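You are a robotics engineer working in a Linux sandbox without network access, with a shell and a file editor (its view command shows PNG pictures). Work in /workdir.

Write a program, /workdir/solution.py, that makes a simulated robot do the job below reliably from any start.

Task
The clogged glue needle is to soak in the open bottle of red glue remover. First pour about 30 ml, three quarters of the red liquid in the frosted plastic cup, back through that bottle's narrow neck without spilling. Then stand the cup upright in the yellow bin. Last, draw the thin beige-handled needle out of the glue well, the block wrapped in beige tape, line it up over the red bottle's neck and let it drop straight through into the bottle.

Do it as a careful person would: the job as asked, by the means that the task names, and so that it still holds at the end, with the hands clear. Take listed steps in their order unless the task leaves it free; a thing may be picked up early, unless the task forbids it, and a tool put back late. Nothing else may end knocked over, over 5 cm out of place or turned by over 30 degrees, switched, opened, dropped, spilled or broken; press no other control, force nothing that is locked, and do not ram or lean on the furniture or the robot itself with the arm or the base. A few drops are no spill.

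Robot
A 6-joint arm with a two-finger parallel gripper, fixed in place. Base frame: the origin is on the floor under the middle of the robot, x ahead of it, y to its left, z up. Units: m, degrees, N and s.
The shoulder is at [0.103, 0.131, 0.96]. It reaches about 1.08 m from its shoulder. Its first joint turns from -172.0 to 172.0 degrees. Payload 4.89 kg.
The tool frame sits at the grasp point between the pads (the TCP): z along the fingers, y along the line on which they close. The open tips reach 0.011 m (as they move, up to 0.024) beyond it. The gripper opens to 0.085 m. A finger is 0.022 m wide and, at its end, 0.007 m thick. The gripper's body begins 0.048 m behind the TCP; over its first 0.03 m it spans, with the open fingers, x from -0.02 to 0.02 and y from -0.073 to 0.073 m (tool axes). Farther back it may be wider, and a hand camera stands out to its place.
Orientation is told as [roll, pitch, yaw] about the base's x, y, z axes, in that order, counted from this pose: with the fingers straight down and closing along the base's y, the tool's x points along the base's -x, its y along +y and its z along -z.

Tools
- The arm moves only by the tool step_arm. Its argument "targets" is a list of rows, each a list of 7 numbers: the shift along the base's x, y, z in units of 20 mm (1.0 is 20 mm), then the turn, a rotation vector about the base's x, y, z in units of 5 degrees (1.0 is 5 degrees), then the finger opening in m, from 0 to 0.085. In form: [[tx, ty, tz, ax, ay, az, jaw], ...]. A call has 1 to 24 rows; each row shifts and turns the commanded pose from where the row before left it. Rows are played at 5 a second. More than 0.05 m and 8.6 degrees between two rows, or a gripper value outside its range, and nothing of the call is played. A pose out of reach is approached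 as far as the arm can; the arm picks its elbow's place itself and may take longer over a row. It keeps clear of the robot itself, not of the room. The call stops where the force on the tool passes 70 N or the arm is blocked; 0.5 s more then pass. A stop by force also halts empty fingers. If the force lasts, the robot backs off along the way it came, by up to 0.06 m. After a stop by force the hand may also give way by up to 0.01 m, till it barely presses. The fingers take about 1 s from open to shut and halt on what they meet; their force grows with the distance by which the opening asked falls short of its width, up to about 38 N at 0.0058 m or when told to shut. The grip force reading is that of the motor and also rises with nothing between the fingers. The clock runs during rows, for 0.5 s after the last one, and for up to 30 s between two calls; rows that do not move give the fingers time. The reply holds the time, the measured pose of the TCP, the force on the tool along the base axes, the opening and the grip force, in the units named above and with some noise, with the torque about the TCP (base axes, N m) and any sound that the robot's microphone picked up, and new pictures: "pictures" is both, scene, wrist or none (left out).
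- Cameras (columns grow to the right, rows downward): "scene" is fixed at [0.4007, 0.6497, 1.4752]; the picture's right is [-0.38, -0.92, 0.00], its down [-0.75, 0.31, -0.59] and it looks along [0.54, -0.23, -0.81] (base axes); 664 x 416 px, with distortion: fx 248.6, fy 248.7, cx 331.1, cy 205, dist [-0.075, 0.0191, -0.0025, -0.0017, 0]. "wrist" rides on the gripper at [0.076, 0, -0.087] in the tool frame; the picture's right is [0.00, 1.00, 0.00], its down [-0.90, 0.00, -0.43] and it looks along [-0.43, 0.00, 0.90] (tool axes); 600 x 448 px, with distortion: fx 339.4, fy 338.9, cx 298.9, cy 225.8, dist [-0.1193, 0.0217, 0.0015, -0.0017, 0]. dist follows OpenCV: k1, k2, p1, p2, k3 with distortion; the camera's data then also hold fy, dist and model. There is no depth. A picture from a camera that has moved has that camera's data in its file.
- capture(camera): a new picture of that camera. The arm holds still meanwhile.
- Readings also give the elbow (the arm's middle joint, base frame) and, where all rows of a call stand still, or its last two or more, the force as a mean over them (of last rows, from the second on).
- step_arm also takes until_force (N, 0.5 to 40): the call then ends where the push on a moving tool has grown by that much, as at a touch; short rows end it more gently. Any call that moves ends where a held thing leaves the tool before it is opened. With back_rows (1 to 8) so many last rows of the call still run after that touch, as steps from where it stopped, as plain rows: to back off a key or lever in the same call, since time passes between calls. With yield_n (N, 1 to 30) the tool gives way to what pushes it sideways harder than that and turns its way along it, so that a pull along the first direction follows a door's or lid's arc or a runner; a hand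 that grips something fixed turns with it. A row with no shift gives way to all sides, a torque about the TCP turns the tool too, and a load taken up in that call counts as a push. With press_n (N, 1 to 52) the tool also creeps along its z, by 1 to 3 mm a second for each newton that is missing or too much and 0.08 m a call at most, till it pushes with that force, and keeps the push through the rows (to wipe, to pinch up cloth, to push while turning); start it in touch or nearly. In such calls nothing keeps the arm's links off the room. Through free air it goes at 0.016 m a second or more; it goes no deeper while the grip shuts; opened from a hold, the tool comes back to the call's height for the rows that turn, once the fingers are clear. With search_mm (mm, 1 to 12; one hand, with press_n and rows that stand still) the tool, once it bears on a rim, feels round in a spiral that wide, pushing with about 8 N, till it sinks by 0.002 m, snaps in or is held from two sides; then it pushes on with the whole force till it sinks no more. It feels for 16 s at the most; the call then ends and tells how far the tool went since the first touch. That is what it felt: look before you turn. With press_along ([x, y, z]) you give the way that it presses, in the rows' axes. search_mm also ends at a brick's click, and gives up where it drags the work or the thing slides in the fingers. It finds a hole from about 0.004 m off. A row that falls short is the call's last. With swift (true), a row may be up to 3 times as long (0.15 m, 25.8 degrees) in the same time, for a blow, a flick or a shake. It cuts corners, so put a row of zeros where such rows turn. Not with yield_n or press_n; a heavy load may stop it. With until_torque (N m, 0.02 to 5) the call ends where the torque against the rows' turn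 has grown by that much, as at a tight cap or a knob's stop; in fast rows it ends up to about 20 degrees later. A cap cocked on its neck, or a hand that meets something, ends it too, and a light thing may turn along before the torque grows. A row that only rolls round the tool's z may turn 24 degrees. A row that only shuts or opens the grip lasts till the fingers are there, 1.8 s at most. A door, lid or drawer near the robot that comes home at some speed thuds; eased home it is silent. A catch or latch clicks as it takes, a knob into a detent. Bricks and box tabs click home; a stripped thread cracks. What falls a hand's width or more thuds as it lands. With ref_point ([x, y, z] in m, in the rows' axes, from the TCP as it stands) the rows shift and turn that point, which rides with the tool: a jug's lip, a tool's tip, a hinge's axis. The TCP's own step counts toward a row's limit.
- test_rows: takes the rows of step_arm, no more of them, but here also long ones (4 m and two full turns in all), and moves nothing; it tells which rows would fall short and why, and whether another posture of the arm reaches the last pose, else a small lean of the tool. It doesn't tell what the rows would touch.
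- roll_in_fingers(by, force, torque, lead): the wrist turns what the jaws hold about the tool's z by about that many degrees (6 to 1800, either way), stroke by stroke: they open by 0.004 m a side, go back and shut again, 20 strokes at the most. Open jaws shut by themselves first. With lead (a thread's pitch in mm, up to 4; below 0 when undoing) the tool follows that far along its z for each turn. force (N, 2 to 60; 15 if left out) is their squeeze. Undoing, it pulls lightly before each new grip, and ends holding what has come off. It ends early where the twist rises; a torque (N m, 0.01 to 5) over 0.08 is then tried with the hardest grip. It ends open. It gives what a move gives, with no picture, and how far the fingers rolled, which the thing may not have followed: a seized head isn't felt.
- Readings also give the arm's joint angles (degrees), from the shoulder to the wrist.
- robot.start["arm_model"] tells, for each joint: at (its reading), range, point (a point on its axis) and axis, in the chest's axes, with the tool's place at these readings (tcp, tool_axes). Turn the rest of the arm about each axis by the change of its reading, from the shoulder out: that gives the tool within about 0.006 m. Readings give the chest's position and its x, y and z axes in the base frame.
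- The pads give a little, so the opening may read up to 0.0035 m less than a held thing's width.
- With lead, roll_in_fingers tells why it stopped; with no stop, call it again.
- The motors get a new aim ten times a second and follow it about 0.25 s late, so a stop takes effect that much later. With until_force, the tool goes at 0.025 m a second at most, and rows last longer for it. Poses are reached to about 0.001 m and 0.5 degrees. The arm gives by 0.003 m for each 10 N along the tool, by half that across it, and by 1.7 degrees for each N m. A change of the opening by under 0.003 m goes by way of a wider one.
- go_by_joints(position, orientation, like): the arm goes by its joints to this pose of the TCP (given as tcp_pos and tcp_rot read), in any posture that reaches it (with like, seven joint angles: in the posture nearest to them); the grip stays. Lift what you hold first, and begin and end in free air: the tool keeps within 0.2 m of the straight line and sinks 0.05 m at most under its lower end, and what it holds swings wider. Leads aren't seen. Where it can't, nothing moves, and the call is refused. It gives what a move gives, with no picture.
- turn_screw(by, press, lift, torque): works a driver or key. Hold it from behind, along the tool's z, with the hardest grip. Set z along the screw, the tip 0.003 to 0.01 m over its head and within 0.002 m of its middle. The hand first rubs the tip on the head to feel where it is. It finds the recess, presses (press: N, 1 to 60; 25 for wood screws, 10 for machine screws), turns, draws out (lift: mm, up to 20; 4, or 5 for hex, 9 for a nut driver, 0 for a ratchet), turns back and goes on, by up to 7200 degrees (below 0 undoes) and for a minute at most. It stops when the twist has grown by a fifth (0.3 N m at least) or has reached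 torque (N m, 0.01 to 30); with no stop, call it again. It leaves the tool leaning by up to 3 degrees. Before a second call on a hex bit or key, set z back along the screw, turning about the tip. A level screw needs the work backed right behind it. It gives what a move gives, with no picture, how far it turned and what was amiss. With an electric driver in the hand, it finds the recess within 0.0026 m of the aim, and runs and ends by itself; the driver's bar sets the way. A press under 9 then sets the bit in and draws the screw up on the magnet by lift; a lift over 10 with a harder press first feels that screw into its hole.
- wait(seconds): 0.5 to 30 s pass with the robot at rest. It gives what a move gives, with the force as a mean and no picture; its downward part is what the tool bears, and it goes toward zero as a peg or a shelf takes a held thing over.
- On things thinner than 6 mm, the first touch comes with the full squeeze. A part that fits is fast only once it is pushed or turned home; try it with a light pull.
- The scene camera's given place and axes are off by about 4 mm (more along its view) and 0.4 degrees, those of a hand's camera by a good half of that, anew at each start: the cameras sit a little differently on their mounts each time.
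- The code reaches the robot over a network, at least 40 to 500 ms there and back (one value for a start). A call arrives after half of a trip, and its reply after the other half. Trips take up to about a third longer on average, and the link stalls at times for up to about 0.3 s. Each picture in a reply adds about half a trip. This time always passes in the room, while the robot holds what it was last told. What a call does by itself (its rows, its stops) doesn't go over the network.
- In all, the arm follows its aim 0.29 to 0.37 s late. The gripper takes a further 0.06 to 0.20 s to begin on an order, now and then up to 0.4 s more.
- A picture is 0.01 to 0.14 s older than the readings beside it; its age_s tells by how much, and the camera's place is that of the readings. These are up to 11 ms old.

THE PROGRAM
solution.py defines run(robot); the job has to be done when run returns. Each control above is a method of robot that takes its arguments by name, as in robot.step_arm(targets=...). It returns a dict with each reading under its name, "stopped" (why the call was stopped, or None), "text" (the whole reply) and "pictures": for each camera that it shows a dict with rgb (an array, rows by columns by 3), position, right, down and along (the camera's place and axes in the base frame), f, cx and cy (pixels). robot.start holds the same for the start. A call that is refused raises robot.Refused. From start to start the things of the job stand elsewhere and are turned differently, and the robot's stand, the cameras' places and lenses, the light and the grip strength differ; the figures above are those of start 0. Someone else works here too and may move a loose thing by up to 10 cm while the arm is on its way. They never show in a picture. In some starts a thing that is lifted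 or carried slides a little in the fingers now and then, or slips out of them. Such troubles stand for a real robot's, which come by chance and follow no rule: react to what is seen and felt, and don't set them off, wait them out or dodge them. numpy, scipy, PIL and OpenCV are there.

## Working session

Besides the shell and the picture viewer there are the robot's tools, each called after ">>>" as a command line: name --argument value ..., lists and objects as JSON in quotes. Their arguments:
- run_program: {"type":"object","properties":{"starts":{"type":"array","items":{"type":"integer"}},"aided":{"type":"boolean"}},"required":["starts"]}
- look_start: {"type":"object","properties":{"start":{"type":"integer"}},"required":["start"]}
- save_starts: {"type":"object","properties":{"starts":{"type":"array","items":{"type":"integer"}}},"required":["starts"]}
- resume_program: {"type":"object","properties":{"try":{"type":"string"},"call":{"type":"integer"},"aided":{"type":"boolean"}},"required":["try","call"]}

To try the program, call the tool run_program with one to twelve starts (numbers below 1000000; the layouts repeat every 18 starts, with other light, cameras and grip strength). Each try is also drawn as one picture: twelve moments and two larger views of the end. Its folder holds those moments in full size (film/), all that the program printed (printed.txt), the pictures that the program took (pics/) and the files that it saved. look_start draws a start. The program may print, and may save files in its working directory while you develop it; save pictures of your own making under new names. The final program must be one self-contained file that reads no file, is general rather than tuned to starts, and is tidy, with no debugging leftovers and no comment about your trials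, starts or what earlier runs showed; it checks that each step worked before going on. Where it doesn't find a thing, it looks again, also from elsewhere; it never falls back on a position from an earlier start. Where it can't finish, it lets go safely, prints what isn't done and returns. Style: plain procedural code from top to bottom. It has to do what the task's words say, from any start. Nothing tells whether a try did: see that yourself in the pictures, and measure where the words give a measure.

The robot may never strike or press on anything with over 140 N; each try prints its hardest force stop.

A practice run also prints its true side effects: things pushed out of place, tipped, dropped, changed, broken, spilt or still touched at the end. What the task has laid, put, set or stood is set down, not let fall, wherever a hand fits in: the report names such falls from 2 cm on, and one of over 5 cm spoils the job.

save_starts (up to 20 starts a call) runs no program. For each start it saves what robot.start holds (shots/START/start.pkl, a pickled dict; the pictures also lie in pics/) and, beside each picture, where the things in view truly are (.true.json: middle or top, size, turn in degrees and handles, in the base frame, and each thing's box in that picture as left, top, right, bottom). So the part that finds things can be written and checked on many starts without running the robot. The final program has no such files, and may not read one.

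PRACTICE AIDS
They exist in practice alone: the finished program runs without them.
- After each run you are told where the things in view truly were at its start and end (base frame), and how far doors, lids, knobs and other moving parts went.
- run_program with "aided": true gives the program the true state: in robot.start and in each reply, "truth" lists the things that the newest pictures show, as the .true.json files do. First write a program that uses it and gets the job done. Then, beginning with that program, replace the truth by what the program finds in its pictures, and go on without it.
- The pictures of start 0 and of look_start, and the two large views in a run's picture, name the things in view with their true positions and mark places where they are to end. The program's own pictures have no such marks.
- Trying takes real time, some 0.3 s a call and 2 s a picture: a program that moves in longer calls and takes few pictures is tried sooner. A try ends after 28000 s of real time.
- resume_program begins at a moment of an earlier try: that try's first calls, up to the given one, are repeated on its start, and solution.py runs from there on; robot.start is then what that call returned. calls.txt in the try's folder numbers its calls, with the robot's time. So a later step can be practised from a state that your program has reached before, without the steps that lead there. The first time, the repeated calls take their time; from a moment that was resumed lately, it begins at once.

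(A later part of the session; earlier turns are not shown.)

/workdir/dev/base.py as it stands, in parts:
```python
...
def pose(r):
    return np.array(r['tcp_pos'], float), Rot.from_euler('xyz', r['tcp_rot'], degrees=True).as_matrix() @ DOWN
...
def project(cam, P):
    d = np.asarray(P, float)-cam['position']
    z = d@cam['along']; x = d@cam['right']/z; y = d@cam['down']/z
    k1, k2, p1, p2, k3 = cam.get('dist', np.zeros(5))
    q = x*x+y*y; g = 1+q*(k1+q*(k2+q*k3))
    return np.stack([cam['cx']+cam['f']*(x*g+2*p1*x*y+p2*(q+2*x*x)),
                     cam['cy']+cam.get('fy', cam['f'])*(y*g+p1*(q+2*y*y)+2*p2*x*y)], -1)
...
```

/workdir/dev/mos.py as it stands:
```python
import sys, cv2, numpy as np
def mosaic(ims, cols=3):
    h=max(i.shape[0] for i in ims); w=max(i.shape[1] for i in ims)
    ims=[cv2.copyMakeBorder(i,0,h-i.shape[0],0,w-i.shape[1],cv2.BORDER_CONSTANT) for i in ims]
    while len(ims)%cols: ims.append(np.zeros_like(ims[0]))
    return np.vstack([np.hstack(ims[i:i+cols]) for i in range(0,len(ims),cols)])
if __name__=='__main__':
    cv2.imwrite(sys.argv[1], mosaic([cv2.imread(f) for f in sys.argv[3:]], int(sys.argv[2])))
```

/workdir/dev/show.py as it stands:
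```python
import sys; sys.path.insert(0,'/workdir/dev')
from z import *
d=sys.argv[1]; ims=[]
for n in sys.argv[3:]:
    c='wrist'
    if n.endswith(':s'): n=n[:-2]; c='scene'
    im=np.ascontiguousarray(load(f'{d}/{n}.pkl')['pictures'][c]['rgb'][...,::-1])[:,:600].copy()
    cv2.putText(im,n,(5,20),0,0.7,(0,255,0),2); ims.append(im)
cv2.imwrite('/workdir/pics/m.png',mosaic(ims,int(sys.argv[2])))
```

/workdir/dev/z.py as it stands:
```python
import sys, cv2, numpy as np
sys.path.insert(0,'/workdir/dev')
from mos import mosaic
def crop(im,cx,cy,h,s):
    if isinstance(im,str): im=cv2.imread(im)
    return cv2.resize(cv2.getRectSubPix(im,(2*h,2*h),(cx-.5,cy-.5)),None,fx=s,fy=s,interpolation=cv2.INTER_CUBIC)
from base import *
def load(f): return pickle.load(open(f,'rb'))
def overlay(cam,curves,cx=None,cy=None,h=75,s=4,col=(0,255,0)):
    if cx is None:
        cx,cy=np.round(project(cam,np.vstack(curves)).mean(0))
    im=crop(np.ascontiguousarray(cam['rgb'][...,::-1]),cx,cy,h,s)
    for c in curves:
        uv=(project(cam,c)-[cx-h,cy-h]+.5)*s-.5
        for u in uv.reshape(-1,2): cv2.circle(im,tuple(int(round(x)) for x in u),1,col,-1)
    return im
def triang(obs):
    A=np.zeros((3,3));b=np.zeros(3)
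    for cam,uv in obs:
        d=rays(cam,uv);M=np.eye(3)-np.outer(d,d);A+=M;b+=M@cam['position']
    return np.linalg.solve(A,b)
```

>>> run_program --starts '[0,1,17,8,13,4]' --aided true

```text
start 0: the program ran to its end; ended at 46 s after 14 calls; force stops 0; side effects: none; picture: runs/011_start0/film.png
truly, at the start (base frame, m): frosted plastic cup middle [0.497, 0.601, 0.793], turned -27.0 degrees; glue remover bottle middle [0.568, 0.781, 0.816], turned -6.0 degrees; reject bin top [0.83, 0.198, 0.754], turned -26.0 degrees
truly, at the end (base frame, m): frosted plastic cup middle [0.497, 0.601, 0.793], turned -27.0 degrees; glue remover bottle middle [0.568, 0.781, 0.816], turned -6.0 degrees; glue needle middle [0.582, 0.521, 0.788], turned -44.0 degrees; taped glue well middle [0.585, 0.514, 0.769], turned -45.0 degrees; lid middle [0.689, 0.617, 0.868], turned 115.0 degrees; black dipping cap middle [0.531, 0.493, 0.754], turned -45.0 degrees; hook dish middle [0.582, 0.424, 0.757], turned -45.0 degrees; tank hull middle [0.437, 0.463, 0.762], turned -58.0 degrees; armour plate middle [0.465, 0.547, 0.751], turned 5.0 degrees; hatch cover middle [0.659, 0.487, 0.751], turned 15.0 degrees; spare wheel middle [0.658, 0.542, 0.751], turned -45.0 degrees; tweezer arm middle [0.516, 0.364, 0.757], turned to -0.0 degrees (shut 0.0, open 6.0); hatch cover middle [0.671, 0.507, 0.752], turned -45.0 degrees; glue bottle middle [0.689, 0.617, 0.811], turned 115.0 degrees; steel tweezers middle [0.523, 0.368, 0.757], turned 123.0 degrees; hatch cover middle [0.675, 0.52, 0.752], turned -5.0 degrees
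truly, parts that move: tweezer arm turns from 0 (shut) to 6 (open) degrees: -0 at the start, -0 to -0 on the way, -0 at the end
v0 t 7.3 err [-0.5  0.5  0.3] [ 0.07 -0.21 -0.2 ] w 0.0853 0.0 None {}
v1 t 9.9 err [-0.2  0.9  0.5] [ 0.06  0.06 -0.25] w 0.0853 0.0 None {}
v2 t 14.9 err [-0.7 -0.6 -0.3] [-0.14  0.    0.1 ] w 0.0853 0.0 None {}
v3 t 17.1 err [ 0.2 -0.2 -0.2] [-0.07  0.06 -0.04] w 0.0853 0.0 None {}
v4 t 26.6 err [-0.4 -0.8  0.6] [0.35 0.07 0.1 ] w 0.0853 0.1 None {}
v5 t 28.8 err [-0.1 -0.3  0.7] [ 0.07  0.07 -0.  ] w 0.0853 0.1 None {}
v6 t 33.0 err [ 0.3 -0.2 -0. ] [ 0.2  -0.01  0.  ] w 0.0853 0.0 None {}
v7 t 35.4 err [-1.5 -0.3 -0.9] [ 0.04 -0.09 -0.1 ] w 0.0853 0.1 None {}
w0.06 t 37.9 err [-1.5 -0.3 -0.8] [ 0.04 -0.09 -0.1 ] w 0.0604 0.0 [-0.04, -0.23, -0.01] {}
w0.03 t 40.4 err [-1.5 -0.3 -0.8] [ 0.04 -0.09 -0.1 ] w 0.0303 0.1 [0.15, 0.0, -0.03] {}
w0.012 t 43.0 err [-1.5 -0.3 -0.8] [ 0.04 -0.09 -0.1 ] w 0.0125 0.1 [0.22, 0.04, 0.15] {}
w0 t 45.5 err [-1.5 -0.3 -0.8] [ 0.04 -0.09 -0.1 ] w 0.0 28.7 [-0.17, 0.07, -0.08] {}

start 1: the program ran to its end; ended at 41 s after 13 calls; force stops 0; side effects: none; picture: runs/011_start1/film.png
truly, at the start (base frame, m): frosted plastic cup middle [0.543, 0.652, 0.793], turned 138.0 degrees; glue remover bottle middle [0.742, 0.697, 0.816], turned -67.0 degrees; glue needle middle [0.583, 0.52, 0.788], turned -44.0 degrees
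truly, at the end (base frame, m): frosted plastic cup middle [0.543, 0.652, 0.793], turned 138.0 degrees; glue remover bottle middle [0.742, 0.697, 0.816], turned -67.0 degrees; glue needle middle [0.583, 0.52, 0.788], turned -44.0 degrees; taped glue well middle [0.585, 0.514, 0.769], turned -45.0 degrees; lid middle [0.69, 0.617, 0.868], turned 115.0 degrees; black dipping cap middle [0.531, 0.493, 0.754], turned -45.0 degrees; hook dish middle [0.583, 0.424, 0.757], turned -45.0 degrees; tank hull middle [0.437, 0.462, 0.762], turned -58.0 degrees; armour plate middle [0.465, 0.547, 0.751], turned 5.0 degrees; hatch cover middle [0.659, 0.486, 0.751], turned 15.0 degrees; spare wheel middle [0.658, 0.542, 0.751], turned -45.0 degrees; tweezer arm middle [0.517, 0.364, 0.757], turned to -0.0 degrees (shut 0.0, open 6.0); hatch cover middle [0.671, 0.507, 0.752], turned -45.0 degrees; glue bottle middle [0.69, 0.617, 0.811], turned 115.0 degrees; steel tweezers middle [0.523, 0.367, 0.757], turned 123.0 degrees; hatch cover middle [0.675, 0.52, 0.752], turned -5.0 degrees
truly, parts that move: tweezer arm turns from 0 (shut) to 6 (open) degrees: -0 at the start, -0 to -0 on the way, -0 at the end
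v0 t 5.3 err [ 0.   0.6 -0.8] [ 0.21  0.21 -0.2 ] w 0.0851 0.0 None {}
v1 t 7.6 err [-0.2  0.6  0.1] [-0.01  0.13 -0.15] w 0.0851 0.0 None {}
v2 t 12.4 err [0.4 0.4 0.5] [0.   0.15 0.2 ] w 0.0851 0.1 None {}
v3 t 14.4 err [-1.  -0.3  0.5] [-0.21 -0.08 -0.04] w 0.0851 0.0 None {}
v4 t 23.5 err [-0.5  0.4 -0.2] [-0.21 -0.07 -0.  ] w 0.0851 0.1 None {}
v5 t 25.5 err [-1.2 -0.   0.6] [-0.   0.  -0.1] w 0.0851 0.1 None {}
v6 t 29.5 err [ 0.7  0.4 -0.6] [ 0.12 -0.05 -0.15] w 0.0851 0.0 None {}
v7 t 31.7 err [ 0.4 -2.5  0.7] [ 0.18 -0.14 -0.2 ] w 0.0851 0.1 None {}
w0.06 t 33.9 err [-0.2 -1.8  1. ] [ 0.18 -0.14 -0.2 ] w 0.0605 0.1 [-0.15, 0.05, -0.04] {}
w0.03 t 36.3 err [-0.2 -1.8  1. ] [ 0.18 -0.14 -0.2 ] w 0.0304 0.0 [0.13, -0.1, -0.04] {}
w0.012 t 38.6 err [-0.2 -1.8  1. ] [ 0.18 -0.14 -0.2 ] w 0.0124 0.0 [0.09, 0.01, 0.15] {}
w0 t 40.6 err [-0.3 -1.8  1. ] [ 0.18 -0.14 -0.2 ] w 0.0 32.7 [0.01, -0.17, 0.0] {}

start 17: the program ran to its end; ended at 41 s after 13 calls; force stops 0; side effects: none; picture: runs/011_start17/film.png
truly, at the start (base frame, m): frosted plastic cup middle [0.523, 0.69, 0.793], turned 37.0 degrees; glue remover bottle middle [0.507, 0.892, 0.816], turned -150.0 degrees; glue needle middle [0.547, 0.556, 0.788], turned -44.0 degrees
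truly, at the end (base frame, m): frosted plastic cup middle [0.523, 0.69, 0.793], turned 37.0 degrees; glue remover bottle middle [0.507, 0.892, 0.816], turned -150.0 degrees; glue needle middle [0.547, 0.556, 0.788], turned -44.0 degrees; lid middle [0.654, 0.652, 0.868], turned 115.0 degrees; taped glue well middle [0.549, 0.55, 0.769], turned -45.0 degrees; hook dish middle [0.547, 0.459, 0.757], turned -45.0 degrees; black dipping cap middle [0.495, 0.529, 0.754], turned -45.0 degrees; hatch cover middle [0.623, 0.522, 0.751], turned 15.0 degrees; hatch cover middle [0.635, 0.543, 0.752], turned -45.0 degrees; stowage box middle [0.646, 0.523, 0.753], turned -45.0 degrees; plate dish middle [0.646, 0.458, 0.757], turned -45.0 degrees; hatch cover middle [0.649, 0.534, 0.755], turned 155.0 degrees; tweezer arm middle [0.481, 0.4, 0.757], turned to -0.0 degrees (shut 0.0, open 6.0); steel tweezers middle [0.488, 0.403, 0.757], turned 123.0 degrees; spare wheel middle [0.649, 0.535, 0.753], turned -45.0 degrees; hatch cover middle [0.64, 0.556, 0.752], turned -5.0 degrees
truly, parts that move: tweezer arm turns from 0 (shut) to 6 (open) degrees: -0 at the start, -0 to -0 on the way, -0 at the end
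v0 t 4.4 err [-0.2  0.  -0.6] [-0.21 -0.07  0.  ] w 0.0851 0.1 None {}
v1 t 6.7 err [ 0.1 -0.  -0.1] [ 0.01 -0.13  0.05] w 0.0851 0.1 None {}
v2 t 11.6 err [-0.  -0.3 -0.1] [-0.    0.14  0.1 ] w 0.0851 0.1 None {}
v3 t 13.7 err [ 0.1 -0.4  0.5] [ 0.07  0.07 -0.1 ] w 0.0851 0.0 None {}
v4 t 23.0 err [0.2 0.3 0.5] [ 0.07 -0.07 -0.3 ] w 0.0851 0.1 None {}
v5 t 25.0 err [ 0.2 -0.1 -0. ] [-0.   -0.13 -0.06] w 0.0851 0.0 None {}
v6 t 29.1 err [ 0.7 -0.1  0.7] [-0.08 -0.04  0.05] w 0.0851 0.1 None {}
v7 t 31.4 err [-0.3 -0.4 -0. ] [ 0.05 -0.09 -0.1 ] w 0.0851 0.0 None {}
w0.06 t 33.8 err [-0.3 -0.4  0.1] [ 0.09 -0.18 -0.1 ] w 0.0607 0.0 [0.15, -0.01, 0.02] {}
w0.03 t 36.4 err [-0.4 -0.4  0.1] [ 0.09 -0.18 -0.1 ] w 0.0305 0.1 [-0.06, -0.12, 0.06] {}
w0.012 t 38.8 err [-0.4 -0.4  0.1] [ 0.09 -0.18 -0.1 ] w 0.0123 0.0 [0.02, 0.13, 0.1] {}
w0 t 41.1 err [-0.4 -0.4  0.1] [ 0.09 -0.18 -0.1 ] w 0.0 25.5 [-0.13, 0.17, 0.07] {}

start 8: the program ran to its end; ended at 47 s after 13 calls; force stops 0; side effects: none; picture: runs/011_start8/film.png
truly, at the start (base frame, m): frosted plastic cup middle [0.324, 0.764, 0.793], turned 63.0 degrees; glue remover bottle middle [0.45, 0.774, 0.816], turned -147.0 degrees; reject bin top [0.742, 0.119, 0.754], turned -139.0 degrees; glue needle middle [0.476, 0.485, 0.788], turned -44.0 degrees; lid middle [0.583, 0.582, 0.868], turned 115.0 degrees; hook dish middle [0.476, 0.388, 0.757], turned -45.0 degrees; steel tweezers middle [0.417, 0.332, 0.757], turned 123.0 degrees; tweezer arm middle [0.41, 0.329, 0.757], turned to -0.0 degrees (shut 0.0, open 6.0); plate dish middle [0.575, 0.387, 0.757], turned -45.0 degrees; taped glue well middle [0.479, 0.479, 0.769], turned -45.0 degrees; black dipping cap middle [0.424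, 0.458, 0.754], turned -45.0 degrees; tank hull middle [0.331, 0.427, 0.762], turned -58.0 degrees; hatch dish middle [0.605, 0.294, 0.757], turned -45.0 degrees; glue bottle middle [0.583, 0.582, 0.811], turned 115.0 degrees; wheel dish middle [0.591, 0.48, 0.757], turned -45.0 degrees; spare wheel middle [0.552, 0.507, 0.751], turned -45.0 degrees
truly, at the end (base frame, m): frosted plastic cup middle [0.324, 0.764, 0.793], turned 63.0 degrees; glue remover bottle middle [0.45, 0.774, 0.816], turned -147.0 degrees; reject bin top [0.742, 0.119, 0.754], turned -139.0 degrees; glue needle middle [0.476, 0.485, 0.788], turned -44.0 degrees; lid middle [0.583, 0.582, 0.868], turned 115.0 degrees; glue bottle middle [0.583, 0.582, 0.811], turned 115.0 degrees; spare wheel middle [0.552, 0.507, 0.751], turned -45.0 degrees; hatch cover middle [0.582, 0.485, 0.755], turned 25.0 degrees; hatch cover middle [0.569, 0.485, 0.752], turned -5.0 degrees; hatch cover middle [0.565, 0.472, 0.752], turned -45.0 degrees; hatch cover middle [0.579, 0.463, 0.755], turned 155.0 degrees; spare wheel middle [0.583, 0.485, 0.753], turned -45.0 degrees; spare wheel middle [0.585, 0.507, 0.753], turned -45.0 degrees; wheel dish middle [0.591, 0.48, 0.757], turned -45.0 degrees; spare wheel middle [0.578, 0.464, 0.753], turned -45.0 degrees; taped glue well middle [0.479, 0.479, 0.769], turned -45.0 degrees
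truly, parts that move: tweezer arm turns from 0 (shut) to 6 (open) degrees: -0 at the start, -0 to -0 on the way, -0 at the end
v0 t 3.5 err [ 0.6 -0.6  0. ] [-0.28  0.   -0.1 ] w 0.0851 0.0 None {}
v1 t 6.5 err [ 0.  -0.1 -0.3] [-0.06 -0.06 -0.05] w 0.0851 0.0 None {}
v2 t 11.9 err [ 0.6 -0.6  0. ] [-0.14  0.   -0.1 ] w 0.0851 0.1 None {}
v3 t 14.6 err [ 0.3 -0.3  0.4] [ 0.06 -0.07  0.24] w 0.0851 0.0 None {}
v4 t 24.8 err [ 0.  -0.   0.2] [0.   0.29 0.2 ] w 0.0851 0.0 None {}
v5 t 27.3 err [ 0.3  0.4 -0.3] [-0.14 -0.    0.06] w 0.0851 0.0 None {}
v6 t 31.9 err [ 0.4 -0.5  0.4] [-0.24 -0.11 -0.15] w 0.0851 0.0 None {}
v7 t 34.6 err [ 0.1 -0.9  0.5] [ 0.13 -0.05 -0.2 ] w 0.0851 0.1 None {}
w0.06 t 37.4 err [-0.1 -0.9  0.6] [ 0.18 -0.14 -0.2 ] w 0.0606 0.1 [0.1, -0.16, -0.08] {}
w0.03 t 40.5 err [-0.1 -0.9  0.6] [ 0.18 -0.14 -0.2 ] w 0.0305 0.1 [-0.12, 0.14, 0.01] {}
w0.012 t 43.5 err [-0.1 -0.9  0.6] [ 0.18 -0.14 -0.2 ] w 0.012 0.1 [0.17, 0.14, -0.1] {}
w0 t 46.7 err [ 0.  -0.9  0.6] [ 0.18 -0.14 -0.2 ] w 0.0 19.0 [0.04, 0.03, -0.05] {}

start 13: the program ran to its end; ended at 40 s after 13 calls; force stops 0; side effects: none; picture: runs/011_start13/film.png
truly, at the start (base frame, m): frosted plastic cup middle [0.44, 0.765, 0.793], turned -175.0 degrees; glue remover bottle middle [0.391, 0.853, 0.816], turned 129.0 degrees
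truly, at the end (base frame, m): frosted plastic cup middle [0.44, 0.765, 0.793], turned -175.0 degrees; glue remover bottle middle [0.391, 0.853, 0.816], turned 129.0 degrees; glue needle middle [0.547, 0.556, 0.788], turned -44.0 degrees; lid middle [0.654, 0.652, 0.868], turned 115.0 degrees; taped glue well middle [0.549, 0.55, 0.769], turned -45.0 degrees; hook dish middle [0.547, 0.459, 0.757], turned -45.0 degrees; black dipping cap middle [0.495, 0.529, 0.754], turned -45.0 degrees; hatch cover middle [0.623, 0.522, 0.751], turned 15.0 degrees; hatch cover middle [0.635, 0.543, 0.752], turned -45.0 degrees; stowage box middle [0.646, 0.523, 0.753], turned -45.0 degrees; tweezer arm middle [0.481, 0.4, 0.757], turned to -0.0 degrees (shut 0.0, open 6.0); steel tweezers middle [0.488, 0.403, 0.757], turned 123.0 degrees; hatch cover middle [0.649, 0.534, 0.755], turned 155.0 degrees; plate dish middle [0.646, 0.458, 0.757], turned -45.0 degrees; spare wheel middle [0.649, 0.535, 0.753], turned -45.0 degrees; hatch cover middle [0.64, 0.556, 0.752], turned -5.0 degrees
truly, parts that move: tweezer arm turns from 0 (shut) to 6 (open) degrees: -0 at the start, -0 to -0 on the way, -0 at the end
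v0 t 5.5 err [-0.1 -0.1  0.3] [-0.14  0.    0.  ] w 0.0851 0.1 None {}
v1 t 7.7 err [-0.1  0.1 -0.7] [ 0.07 -0.07  0.  ] w 0.0851 0.0 None {}
v2 t 12.4 err [ 0.7 -0.3 -0.6] [-0.14  0.    0.2 ] w 0.0851 0.1 None {}
v3 t 14.4 err [-0.6 -0.1 -0.9] [-0.07  0.06  0.06] w 0.0851 0.0 None {}
v4 t 23.4 err [-0.7  0.1 -0.2] [ 0.14 -0.14 -0.3 ] w 0.0851 0.0 None {}
v5 t 25.4 err [ 0.1 -0.2  1.1] [ 0.06 -0.2  -0.04] w 0.0851 0.1 None {}
v6 t 29.3 err [ 0.5 -0.1  0.1] [-0.04  0.09  0.1 ] w 0.0851 0.1 None {}
v7 t 31.4 err [-0.1 -0.7 -0. ] [-0.05 -0.13 -0.01] w 0.0851 0.1 None {}
w0.06 t 33.5 err [-1.2 -0.1 -0.2] [-0.05 -0.13 -0.01] w 0.0603 0.0 [-0.09, -0.01, 0.03] {}
w0.03 t 35.7 err [-1.2 -0.1 -0.2] [-0.05 -0.13 -0.01] w 0.0307 0.0 [-0.07, 0.04, 0.32] {}
w0.012 t 37.9 err [-1.2 -0.1 -0.2] [-0.05 -0.13 -0.01] w 0.0124 0.1 [0.09, 0.1, -0.02] {}
w0 t 40.1 err [-1.2 -0.1 -0.2] [-0.05 -0.13 -0.01] w 0.0001 32.4 [0.07, 0.0, -0.03] {}

start 4: the program ran to its end; ended at 42 s after 14 calls; force stops 0; side effects: none; picture: runs/011_start4/film.png
truly, at the start (base frame, m): frosted plastic cup middle [0.394, 0.763, 0.793], turned 0.0 degrees; glue remover bottle middle [0.57, 0.74, 0.816], turned -131.0 degrees; reject bin top [0.843, 0.258, 0.754], turned -23.0 degrees; glue needle middle [0.512, 0.52, 0.788], turned -44.0 degrees
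truly, at the end (base frame, m): frosted plastic cup middle [0.394, 0.763, 0.793], turned 0.0 degrees; glue remover bottle middle [0.57, 0.74, 0.816], turned -131.0 degrees; glue needle middle [0.512, 0.52, 0.788], turned -44.0 degrees; lid middle [0.619, 0.617, 0.868], turned 115.0 degrees; taped glue well middle [0.514, 0.514, 0.769], turned -45.0 degrees; glue bottle middle [0.619, 0.617, 0.811], turned 115.0 degrees; hatch cover middle [0.588, 0.487, 0.751], turned 15.0 degrees; hatch cover middle [0.6, 0.507, 0.752], turned -45.0 degrees; hatch cover middle [0.614, 0.498, 0.755], turned 155.0 degrees; hatch cover middle [0.604, 0.52, 0.752], turned -5.0 degrees; spare wheel middle [0.587, 0.542, 0.751], turned -45.0 degrees; stowage box middle [0.61, 0.488, 0.753], turned -45.0 degrees; spare wheel middle [0.614, 0.499, 0.753], turned -45.0 degrees; hatch cover middle [0.617, 0.52, 0.755], turned 25.0 degrees; hook dish middle [0.512, 0.424, 0.757], turned -45.0 degrees; spare wheel middle [0.618, 0.521, 0.753], turned -45.0 degrees
truly, parts that move: tweezer arm turns from 0 (shut) to 6 (open) degrees: -0 at the start, -0 to -0 on the way, -0 at the end
v0 t 6.8 err [ 0.7 -0.4 -0.2] [ 0.    0.14 -0.1 ] w 0.0853 0.1 None {}
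v1 t 8.9 err [-0.1 -0.5  0.2] [ 0.07 -0.07  0.  ] w 0.0853 0.0 None {}
v2 t 13.7 err [ 0.6 -0.4  0.2] [ 0.07  0.07 -0.3 ] w 0.0853 0.0 None {}
v3 t 15.7 err [ 0.3  0.2 -0.1] [ 0.26 -0.13 -0.07] w 0.0853 0.1 None {}
v4 t 24.7 err [ 0.2 -0.6  0.2] [ 0.14  0.14 -0.  ] w 0.0853 0.1 None {}
v5 t 26.6 err [ 0.  -0.1  0.5] [ 0.13 -0.27 -0.1 ] w 0.0853 0.2 None {}
v6 t 30.5 err [ 0.5 -0.4  0.4] [-0.12  0.06 -0.05] w 0.0853 0.0 None {}
v7 t 32.7 err [-0.3 -0.7  0.1] [ 0.09 -0.18 -0.1 ] w 0.0853 0.0 None {}
w0.06 t 35.0 err [-0.4 -0.6  0.1] [ 0.09 -0.18 -0.1 ] w 0.0604 0.0 [-0.07, 0.15, -0.12] {}
w0.03 t 37.4 err [-0.4 -0.6  0.1] [ 0.09 -0.18 -0.1 ] w 0.0304 0.2 [0.03, 0.04, 0.03] {}
w0.012 t 39.6 err [-0.4 -0.6  0.1] [ 0.09 -0.18 -0.1 ] w 0.0124 0.1 [0.06, -0.1, 0.11] {}
w0 t 41.8 err [-0.4 -0.6  0.1] [ 0.09 -0.18 -0.1 ] w 0.0 17.2 [0.15, 0.07, -0.02] {}
```

```bash
cd /workdir; ls -l --time-style=full-iso runs/011_start*/v0.pkl runs/011_start*/printed.txt; python3 dev/show.py runs/011_start17 3 v0:s v2:s w0.03:s w0.03 w0.012 w0
```

```text
-rw-r--r-- 1 agent agent     928 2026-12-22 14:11:22.503764907 +0000 runs/011_start0/printed.txt
-rw-r--r-- 1 agent agent 1639405 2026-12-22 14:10:28.819762643 +0000 runs/011_start0/v0.pkl
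-rw-r--r-- 1 agent agent     920 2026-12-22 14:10:41.235763167 +0000 runs/011_start1/printed.txt
-rw-r--r-- 1 agent agent 1639406 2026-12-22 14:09:50.991761048 +0000 runs/011_start1/v0.pkl
-rw-r--r-- 1 agent agent     932 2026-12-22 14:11:12.967764505 +0000 runs/011_start13/printed.txt
-rw-r--r-- 1 agent agent 1639419 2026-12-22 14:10:26.471762544 +0000 runs/011_start13/v0.pkl
-rw-r--r-- 1 agent agent     926 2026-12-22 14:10:40.583763139 +0000 runs/011_start17/printed.txt
-rw-r--r-- 1 agent agent 1639415 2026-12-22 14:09:49.765176476 +0000 runs/011_start17/v0.pkl
-rw-r--r-- 1 agent agent     929 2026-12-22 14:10:44.079763287 +0000 runs/011_start4/printed.txt
-rw-r--r-- 1 agent agent 1639409 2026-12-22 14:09:53.387761149 +0000 runs/011_start4/v0.pkl
-rw-r--r-- 1 agent agent     925 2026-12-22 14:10:48.147763458 +0000 runs/011_start8/printed.txt
-rw-r--r-- 1 agent agent 1639405 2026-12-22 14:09:51.435761066 +0000 runs/011_start8/v0.pkl
```

View /workdir/pics/m.png

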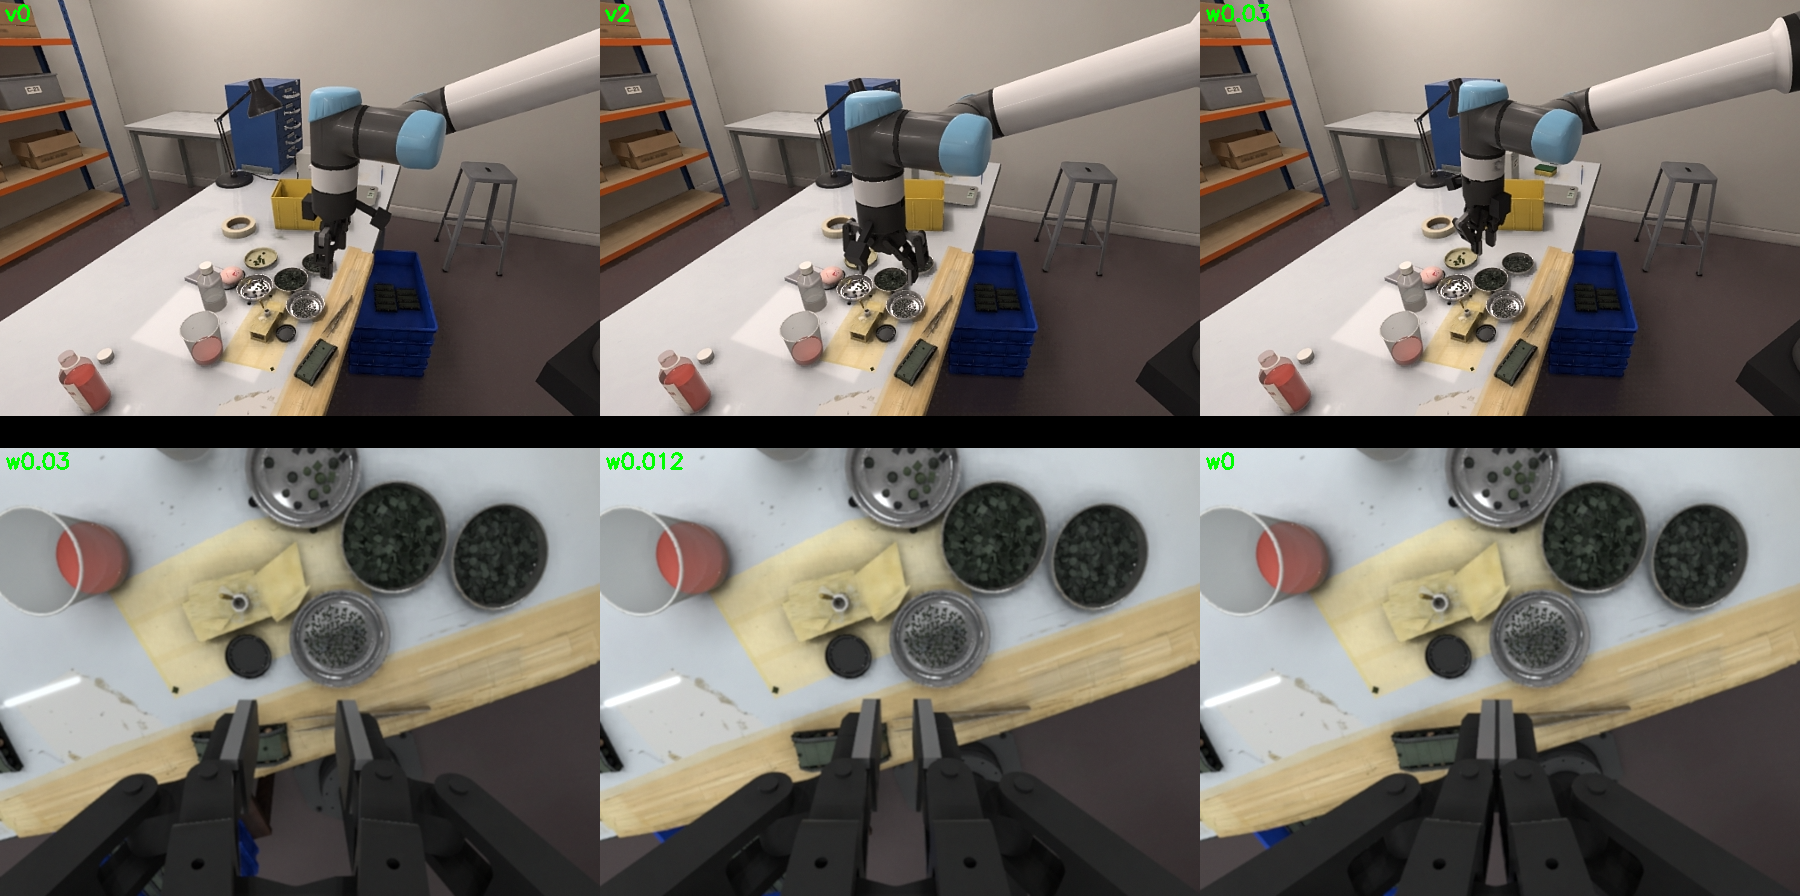

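```bash
cd /workdir; cat > dev/cal.py <<'E'
import sys; sys.path.insert(0,'/workdir/dev')
from z import *
from scipy.optimize import least_squares
TABLE=0.75
def corrected(cam, mount):
    A = np.column_stack([cam['right'], cam['down'], cam['along']])
    B = A@Rot.from_rotvec(mount[3:]).as_matrix()
    return dict(cam, position=cam['position']+A@mount[:3], right=B[:,0], down=B[:,1], along=B[:,2])
def free_mask(cam):
    h,w=cam['rgb'].shape[:2]
    m=np.zeros((h,w),np.uint8); m[4:262,4:-4]=255; m[4:415,205:395]=255
    return m
def plan_view(cam, centre, half, res, z, img):
    g=np.arange(-half,half,res)
    P=np.stack([*np.meshgrid(centre[0]+g,centre[1]+g),np.full((len(g),len(g)),z)],-1)
    uv=project(cam,P).astype(np.float32)
    d=P-cam['position']
    uv[d@cam['along']<0.55*np.linalg.norm(d,axis=-1)]=-9
    return cv2.remap(img,uv[...,0],uv[...,1],cv2.INTER_LINEAR)
def tracks(cams, centre):
    half,res,z=0.25,0.0008,TABLE+0.004
    ims=[];ms=[]
    for c in cams:
        g=plan_view(c,centre,half,res,z,cv2.cvtColor(c['rgb'],cv2.COLOR_RGB2GRAY).astype(np.float32))
        g=cv2.GaussianBlur(g,(0,0),1.0); g=g-cv2.GaussianBlur(g,(0,0),5)
        g=g/np.sqrt(cv2.GaussianBlur(g*g,(0,0),8)+36)
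        ims.append(np.clip(128+45*g,0,255).astype(np.uint8))
        ms.append(cv2.erode(plan_view(c,centre,half,res,z,free_mask(c)),np.ones((25,25)))>250)
    out=[]
    for i in range(len(cams)):
        for j in range(i):
            a=cv2.goodFeaturesToTrack(ims[i],200,0.08,8,mask=(ms[i]&ms[j]).astype(np.uint8),blockSize=7)
            if a is None: continue
            b,ok,err=cv2.calcOpticalFlowPyrLK(ims[i],ims[j],a,None,winSize=(15,15),maxLevel=2)
            a2,ok2,_=cv2.calcOpticalFlowPyrLK(ims[j],ims[i],b,None,winSize=(15,15),maxLevel=2)
            k=(ok&ok2)[:,0].astype(bool)&(np.linalg.norm(a-a2,axis=-1)[:,0]<0.3)&(err[:,0]<13)
            if k.sum()<5: continue
            w=lambda q:np.column_stack([centre[:2]-half+q[k,0]*res,np.full(k.sum(),z)])
            d=[]
            for c,q in((cams[i],a),(cams[j],b)):
                v=w(q)-c['position']; v/=np.linalg.norm(v,axis=1,keepdims=True)
                d.append(v@np.column_stack([c['right'],c['down'],c['along']]))
            out.append((i,j,*d))
    return out
def calibrate(cams, centre):
    T=tracks(cams,centre)
    def res(m):
        C=[corrected(c,m) for c in cams]; A=[np.array([c['right'],c['down'],c['along']]) for c in C]
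        r=[]
        for i,j,a,b in T:
            n=np.cross(a@A[i],b@A[j]); n/=np.linalg.norm(n,axis=1,keepdims=True)
            r.append(n@(C[i]['position']-C[j]['position'])/0.0003)
        return np.concatenate(r+[m[:3]/0.003,m[3:]/0.005])
    m=least_squares(res,np.zeros(6),loss='soft_l1',x_scale=0.002).x
    s=least_squares(res,m,loss='cauchy',x_scale=0.002)
    return s.x,len(s.fun)-6,np.median(abs(s.fun))*0.3
if __name__=='__main__':
  for s in (0,1,17,8,13,4):
    R=[load(f'/workdir/runs/011_start{s}/v{i}.pkl') for i in range(8)]
    cams=[r['pictures']['wrist'] for r in R]
    for sub in (range(8),(0,1,4,6),(1,2,5,7),(0,3,6)):
        t=time.time(); m,n,e=calibrate([cams[i] for i in sub],np.array([0.52,0.48]))
        print(s,list(sub),(m[:3]*1000).round(2),np.degrees(m[3:]).round(2),n,round(e,3),round(time.time()-t,1))
    print(np.array([pose(r)[1].T@(c['position']-pose(r)[0]) for r,c in zip(R,cams)]).T*1000)
E
python3 dev/cal.py
```

```text
0 [0, 1, 2, 3, 4, 5, 6, 7] [ 1.56 -1.27  6.32] [-0.13 -0.04  0.15] 826 0.19 1.2
0 [0, 1, 4, 6] [ 1.3  -1.61  5.46] [-0.16 -0.   -0.03] 154 0.128 0.4
0 [1, 2, 5, 7] [ 1.74 -0.46  5.  ] [-0.05 -0.12  0.48] 147 0.133 0.4
0 [0, 3, 6] [ 1.44 -0.7   2.87] [-0.04 -0.02 -0.03] 63 0.088 0.3
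[[ 76.4191  76.0337  75.4384  75.4105  75.7713  75.8174  75.0966  75.3186]
 [ -0.0659  -0.2086  -0.3735  -0.4345   0.254    0.6364   0.377    0.3702]
 [-86.8673 -87.0844 -87.0313 -86.9123 -86.8993 -86.6685 -87.314  -86.8484]]
1 [0, 1, 2, 3, 4, 5, 6, 7] [ 1.53  0.38 -6.34] [0.27 0.15 0.07] 841 0.175 1.0
1 [0, 1, 4, 6] [ 1.67  0.15 -4.41] [0.19 0.14 0.17] 146 0.183 0.4
1 [1, 2, 5, 7] [ 2.11  0.4  -5.79] [0.3  0.06 0.15] 149 0.129 0.4
1 [0, 3, 6] [ 2.5   0.31 -2.8 ] [0.28 0.   0.78] 49 0.093 0.3
[[ 76.1527  76.0109  75.3196  75.149   76.0344  76.1384  75.4421  75.3398]
 [ -0.4472  -0.866   -0.6672  -0.4343   0.5049   0.4926   0.3462   0.4637]
 [-86.9035 -86.9676 -86.9676 -86.7528 -86.7344 -86.7934 -87.1126 -87.1313]]
17 [0, 1, 2, 3, 4, 5, 6, 7] [0.84 2.87 1.24] [-0.09  0.18  0.11] 789 0.219 0.9
17 [0, 1, 4, 6] [ 0.64  2.72 -0.37] [-0.1  0.2 -0. ] 159 0.168 0.4
17 [1, 2, 5, 7] [0.87 3.52 0.01] [-0.04  0.17  0.18] 123 0.145 0.4
17 [0, 3, 6] [ 0.6   2.91 -0.13] [-0.09  0.2   0.01] 55 0.179 0.2
[[ 75.1761  75.2594  75.4573  75.8198  75.9422  75.725   75.9204  76.1147]
 [ -0.0918  -0.2447   0.7575   0.6646  -0.549   -0.5773  -0.1125  -0.145 ]
 [-87.0691 -86.7399 -86.9699 -86.9008 -86.6992 -86.9727 -86.4179 -86.8778]]
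8 [0, 1, 2, 3, 4, 5, 6, 7] [ 1.95 -0.83  4.05] [-0.06  0.08  0.21] 857 0.145 1.0
8 [0, 1, 4, 6] [ 1.92 -0.99  3.06] [-0.09  0.09  0.15] 168 0.116 0.4
8 [1, 2, 5, 7] [ 0.77 -0.28  4.96] [ 0.06  0.3  -0.19] 136 0.177 0.4
8 [0, 3, 6] [ 2.33 -1.01 -0.13] [-0.1   0.02  0.27] 87 0.139 0.3
[[ 75.2574  75.4716  75.2977  75.3451  76.0673  76.1251  76.1566  76.3993]
 [ -0.2929  -0.3634   0.353    0.305   -0.2787  -0.4122   0.0609   0.1575]
 [-86.9373 -86.6434 -86.9323 -86.551  -86.8676 -86.828  -86.744  -86.8528]]
13 [0, 1, 2, 3, 4, 5, 6, 7] [ 1.65 -1.49 -0.04] [-0.14 -0.13  0.25] 838 0.182 1.1
13 [0, 1, 4, 6] [ 1.67 -1.43  1.88] [-0.13 -0.12  0.25] 170 0.119 0.5
13 [1, 2, 5, 7] [ 1.9  -1.56  3.38] [-0.15 -0.2   0.37] 137 0.155 0.5
13 [0, 3, 6] [ 1.05 -1.12  6.46] [-0.06 -0.01 -0.  ] 59 0.112 0.3
[[ 75.459   75.6543  76.0033  76.0087  75.4499  75.3573  75.6368  75.5433]
 [  0.6259   0.5657   0.185    0.1737  -0.2031  -0.1623  -0.7471  -0.5754]
 [-87.0697 -86.6223 -86.8332 -87.3026 -86.7998 -86.7886 -86.9723 -86.7291]]
4 [0, 1, 2, 3, 4, 5, 6, 7] [1.71 2.32 2.36] [ 0.   -0.17  0.42] 771 0.157 1.1
4 [0, 1, 4, 6] [1.61 2.15 2.91] [-0.01 -0.15  0.43] 163 0.159 0.4
4 [1, 2, 5, 7] [ 0.2   1.98 -0.93] [-0.08  0.12 -0.04] 99 0.101 0.4
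4 [0, 3, 6] [1.32 2.57 0.29] [ 0.02 -0.1   0.05] 69 0.165 0.3
[[ 75.8135  75.8488  76.2381  76.1419  75.0041  75.2608  75.6201  75.7087]
 [  0.8681   0.8485   0.0259  -0.1229  -0.2121   0.1802  -0.5853  -0.6211]
 [-86.8664 -86.8507 -87.1671 -87.7137 -86.8623 -86.9326 -87.2137 -86.6951]]
```

```bash
cd /workdir; python3 - <<'E'
import sys; sys.path.insert(0,'dev')
from z import *
ims=[]
def seg(a,b,n=12): return np.linspace(a,b,n)
for s in (0,1,13):
    R=[load(f'/workdir/runs/011_start{s}/v{i}.pkl') for i in range(8)]
    cams=[r['pictures']['wrist'] for r in R]
    A=np.mean([pose(r)[1].T@np.column_stack([c['right'],c['down'],c['along'],c['position']-pose(r)[0]]) for r,c in zip(R,cams)],0); print(A.T)
    c=dict(cams[0],rgb=np.max([c['rgb'] for c in cams[:4]],0),right=A[:,0],down=A[:,1],along=A[:,2],position=A[:,3])
    for sg in (-1,1):
        y=sg*0.0426
        cv=[seg([.011,y,.011],[-.011,y,.011]),seg([-.011,y,.011],[-.011,y,-.026]),seg([.011,y,.011],[.011,y,-.026]),seg([.011,y,.011],[.011,y+sg*.007,.011],4)]
        ims.append(overlay(c,cv,h=75,s=4))
cv2.imwrite('pics/m.png',mosaic([ims[i] for i in (0,2,4,1,3,5)],3))
E
```

```text
[[-0.0013  1.     -0.0001]
 [-0.9026 -0.0012 -0.4303]
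 [-0.4304 -0.0005  0.9026]
 [ 0.0757  0.0001 -0.087 ]]
[[ 0.0015  1.      0.0002]
 [-0.9028  0.0014 -0.4302]
 [-0.4302  0.0004  0.9027]
 [ 0.0757 -0.0001 -0.0869]]
[[-0.0002  1.     -0.0001]
 [-0.9026 -0.0003 -0.4303]
 [-0.4304 -0.0001  0.9027]
 [ 0.0756 -0.     -0.0869]]
```

View /workdir/pics/m.png

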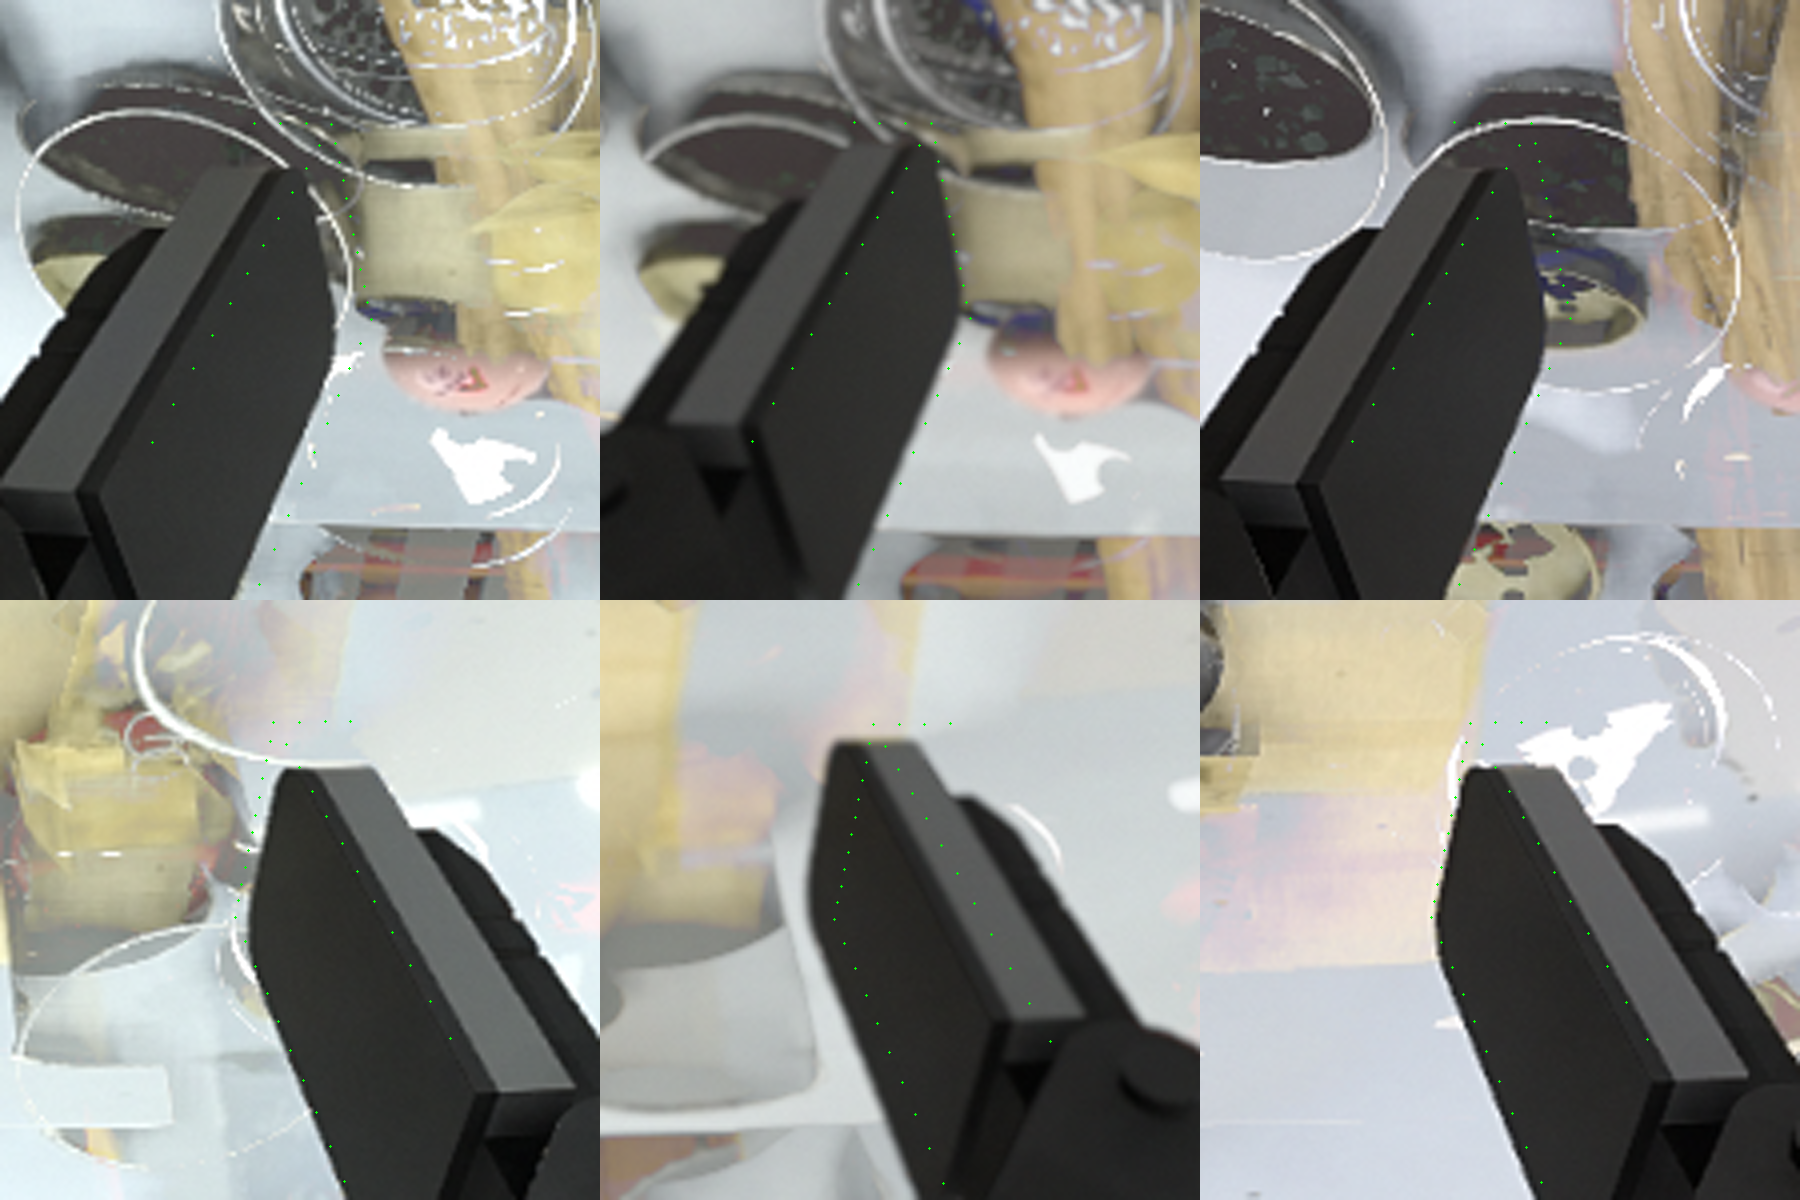

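```bash
cd /workdir; cat > dev/cal2.py <<'E'
import sys; sys.path.insert(0,'/workdir/dev')
from cal import *
from scipy.ndimage import gaussian_filter1d
import glob
def sample(img, uv):
    uv=np.asarray(uv,np.float32); sh=uv.shape[:-1]; uv=uv.reshape(-1,sh[-1],2)
    v=cv2.remap(img,uv[...,0],uv[...,1],cv2.INTER_LINEAR,borderMode=cv2.BORDER_REPLICATE)
    return v.reshape(sh+img.shape[2:])
def normals(cam,P,T,O):
    uv=project(cam,P); t=project(cam,P+T*1e-4)-uv; o=project(cam,P+O*1e-4)-uv
    n=np.stack([-t[:,1],t[:,0]],1); n/=np.linalg.norm(n,axis=1,keepdims=True)
    return uv,n*np.sign((n*o).sum(1))[:,None]
def edges(img,uv,n,reach):
    s=np.arange(-reach,reach+.01,.25)
    g=gaussian_filter1d(sample(img,uv[:,None]+s[:,None]*n[:,None]),3.5,axis=1,order=1,mode='nearest')*4
    k=g.argmax(1)
    return uv+n*s[k][:,None],g.max(1)
def pads(w,zt=0.0065,xf=-0.011,xt=0.011,th=0.0075):
    P=[];T=[];O=[]
    for sg in(-1,1):
        y=sg*w/2
        for a,b,o,n in [((xf,y,zt-0.004),(xf,y,zt-0.03),(0,-sg,0),14),((0.007,y,zt),(-0.007,y,zt),(0,-sg,0),8),((xt,y+sg*.0015,zt),(xt,y+sg*.006,zt),(0,0,1),8),((xt,y+sg*th,zt-0.003),(xt,y+sg*th,zt-0.007),(0,sg,0),4)]:
            P.append(np.linspace(a,b,n)); d=np.subtract(b,a); T+=[d/np.linalg.norm(d)]*n; O+=[o]*n
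    return np.vstack(P),np.array(T),np.array(O,float)
def handcam(c): return dict(c,position=np.array([0.0757,0,-0.087]),right=np.array([0,1.,0]),down=np.array([-0.9027,0,-0.4303]),along=np.array([-0.4303,0,0.9027]))
def fingers(cams,w):
    img=np.max([c['rgb'] for c in cams],0).mean(-1).astype(np.float32)
    img=np.minimum(img,150)
    c0=handcam(cams[0]); m=np.zeros(6); P,T,O=pads(w)
    for reach in (14,6,3):
        uv,n=normals(corrected(c0,m),P,T,O); q,st=edges(img,uv,n,reach); k=st>10
        f=lambda t:((project(corrected(c0,np.r_[t,0,0,0]),P)-q)*n).sum(1)[k]
        s=least_squares(f,m[:3],loss='soft_l1',f_scale=0.5,x_scale=0.001); m[:3]=s.x
    return m,(q,n,k),s.fun
if __name__=='__main__':
  D=[]
  for d in sorted(glob.glob('/workdir/runs/011_start*'))+sorted(glob.glob('/workdir/runs/004_start*')):
    R=[load(f) for f in sorted(glob.glob(d+'/[vo]?.pkl'))]
    cams=[r['pictures']['wrist'] for r in R]
    m,obs,res=fingers(cams,0.085)
    print(d[-12:],(m[:3]*1000).round(2),len(res),res.std().round(2), end=' ')
    if '011' in d:
        b,_,_=calibrate(cams,np.array([0.52,0.48])); eq=b[:3]+np.cross(b[3:],[0,0.026,0.113]); print((eq*1000).round(2),((m[:3]-eq)*1000).round(2),end='')
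    print(); D.append(m[:3])
  print(np.mean(D,0),np.std(D,0)); print(res.round(1))
E
python3 dev/cal2.py
```

```text
s/011_start0 [1.   1.05 1.45] 44 0.16 [ 1.41 -1.02  6.26] [-0.41  2.07 -4.82]
s/011_start1 [ 1.82  2.1  -7.68] 44 0.24 [ 1.79 -0.16 -6.22] [ 0.03  2.26 -1.46]
/011_start13 [ 0.83 -1.15 -0.19] 63 1.41 [ 1.28 -1.21 -0.1 ] [-0.44  0.06 -0.09]
/011_start17 [ 0.96  4.87 -4.12] 50 1.5 [1.14 3.05 1.2 ] [-0.19  1.82 -5.32]
s/011_start4 [ 0.88  4.11 -2.03] 44 0.23 [1.19 2.32 2.36] [-0.32  1.79 -4.39]
s/011_start8 [ 1.79  0.42 -1.18] 58 1.44 [ 2.02 -0.7   4.02] [-0.22  1.12 -5.19]
s/004_start1 [ 1.84 -0.22 -7.35] 68 1.45 
/004_start10 [1.54 2.58 0.35] 68 1.49 
/004_start12 [-1.43 -0.38 -2.26] 68 1.34 
/004_start13 [ 0.91 -1.23 -0.25] 68 1.43 
/004_start17 [ 0.9   2.86 -3.82] 68 1.5 
s/004_start5 [ 1.33  2.89 -4.11] 68 1.39 
s/004_start7 [ 1.89  0.34 -8.3 ] 68 1.39 
s/004_start9 [-0.37  1.2  -2.94] 68 1.42 
[ 0.001   0.0014 -0.003 ] [0.0009 0.0018 0.003 ]
[ 2.3  2.5  2.   2.3  2.3  2.5  2.3  2.   2.3  2.3  2.3  2.5  2.3  2.5 -1.5 -1.2 -1.2 -1.2 -1.2 -1.2 -1.2 -0.2  0.3  0.5  0.8  0.8  0.8  0.8  0.8  0.8  1.   0.7  1.   0.7  2.   2.3  2.3  2.3  2.3
  2.3  2.5  2.3  2.5  2.3  2.5  2.5  2.5  2.3 -1.7 -1.7 -1.5 -1.5 -1.5 -1.5 -1.2 -0.2  0.3  0.3  0.3  0.3  0.3  0.3  0.3  0.3  0.7  0.7  0.7  0.7]
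```

```bash
cd /workdir; python3 - <<'E'
import sys; sys.path.insert(0,'dev')
from z import *
ims=[]
for n in 'at closed l2'.split():
    c=load(f'runs/005_start0/{n}.pkl')['pictures']['wrist']
    ims.append(crop(np.ascontiguousarray(c['rgb'][...,::-1]),298,298,150,3))
c=load(f'runs/005_start0/l5.pkl')['pictures']['wrist']
ims.append(crop(np.ascontiguousarray(c['rgb'][...,::-1]),298,298,150,3))
cv2.imwrite('pics/m.png',mosaic(ims,2))
E
```

```text
(no output)
```

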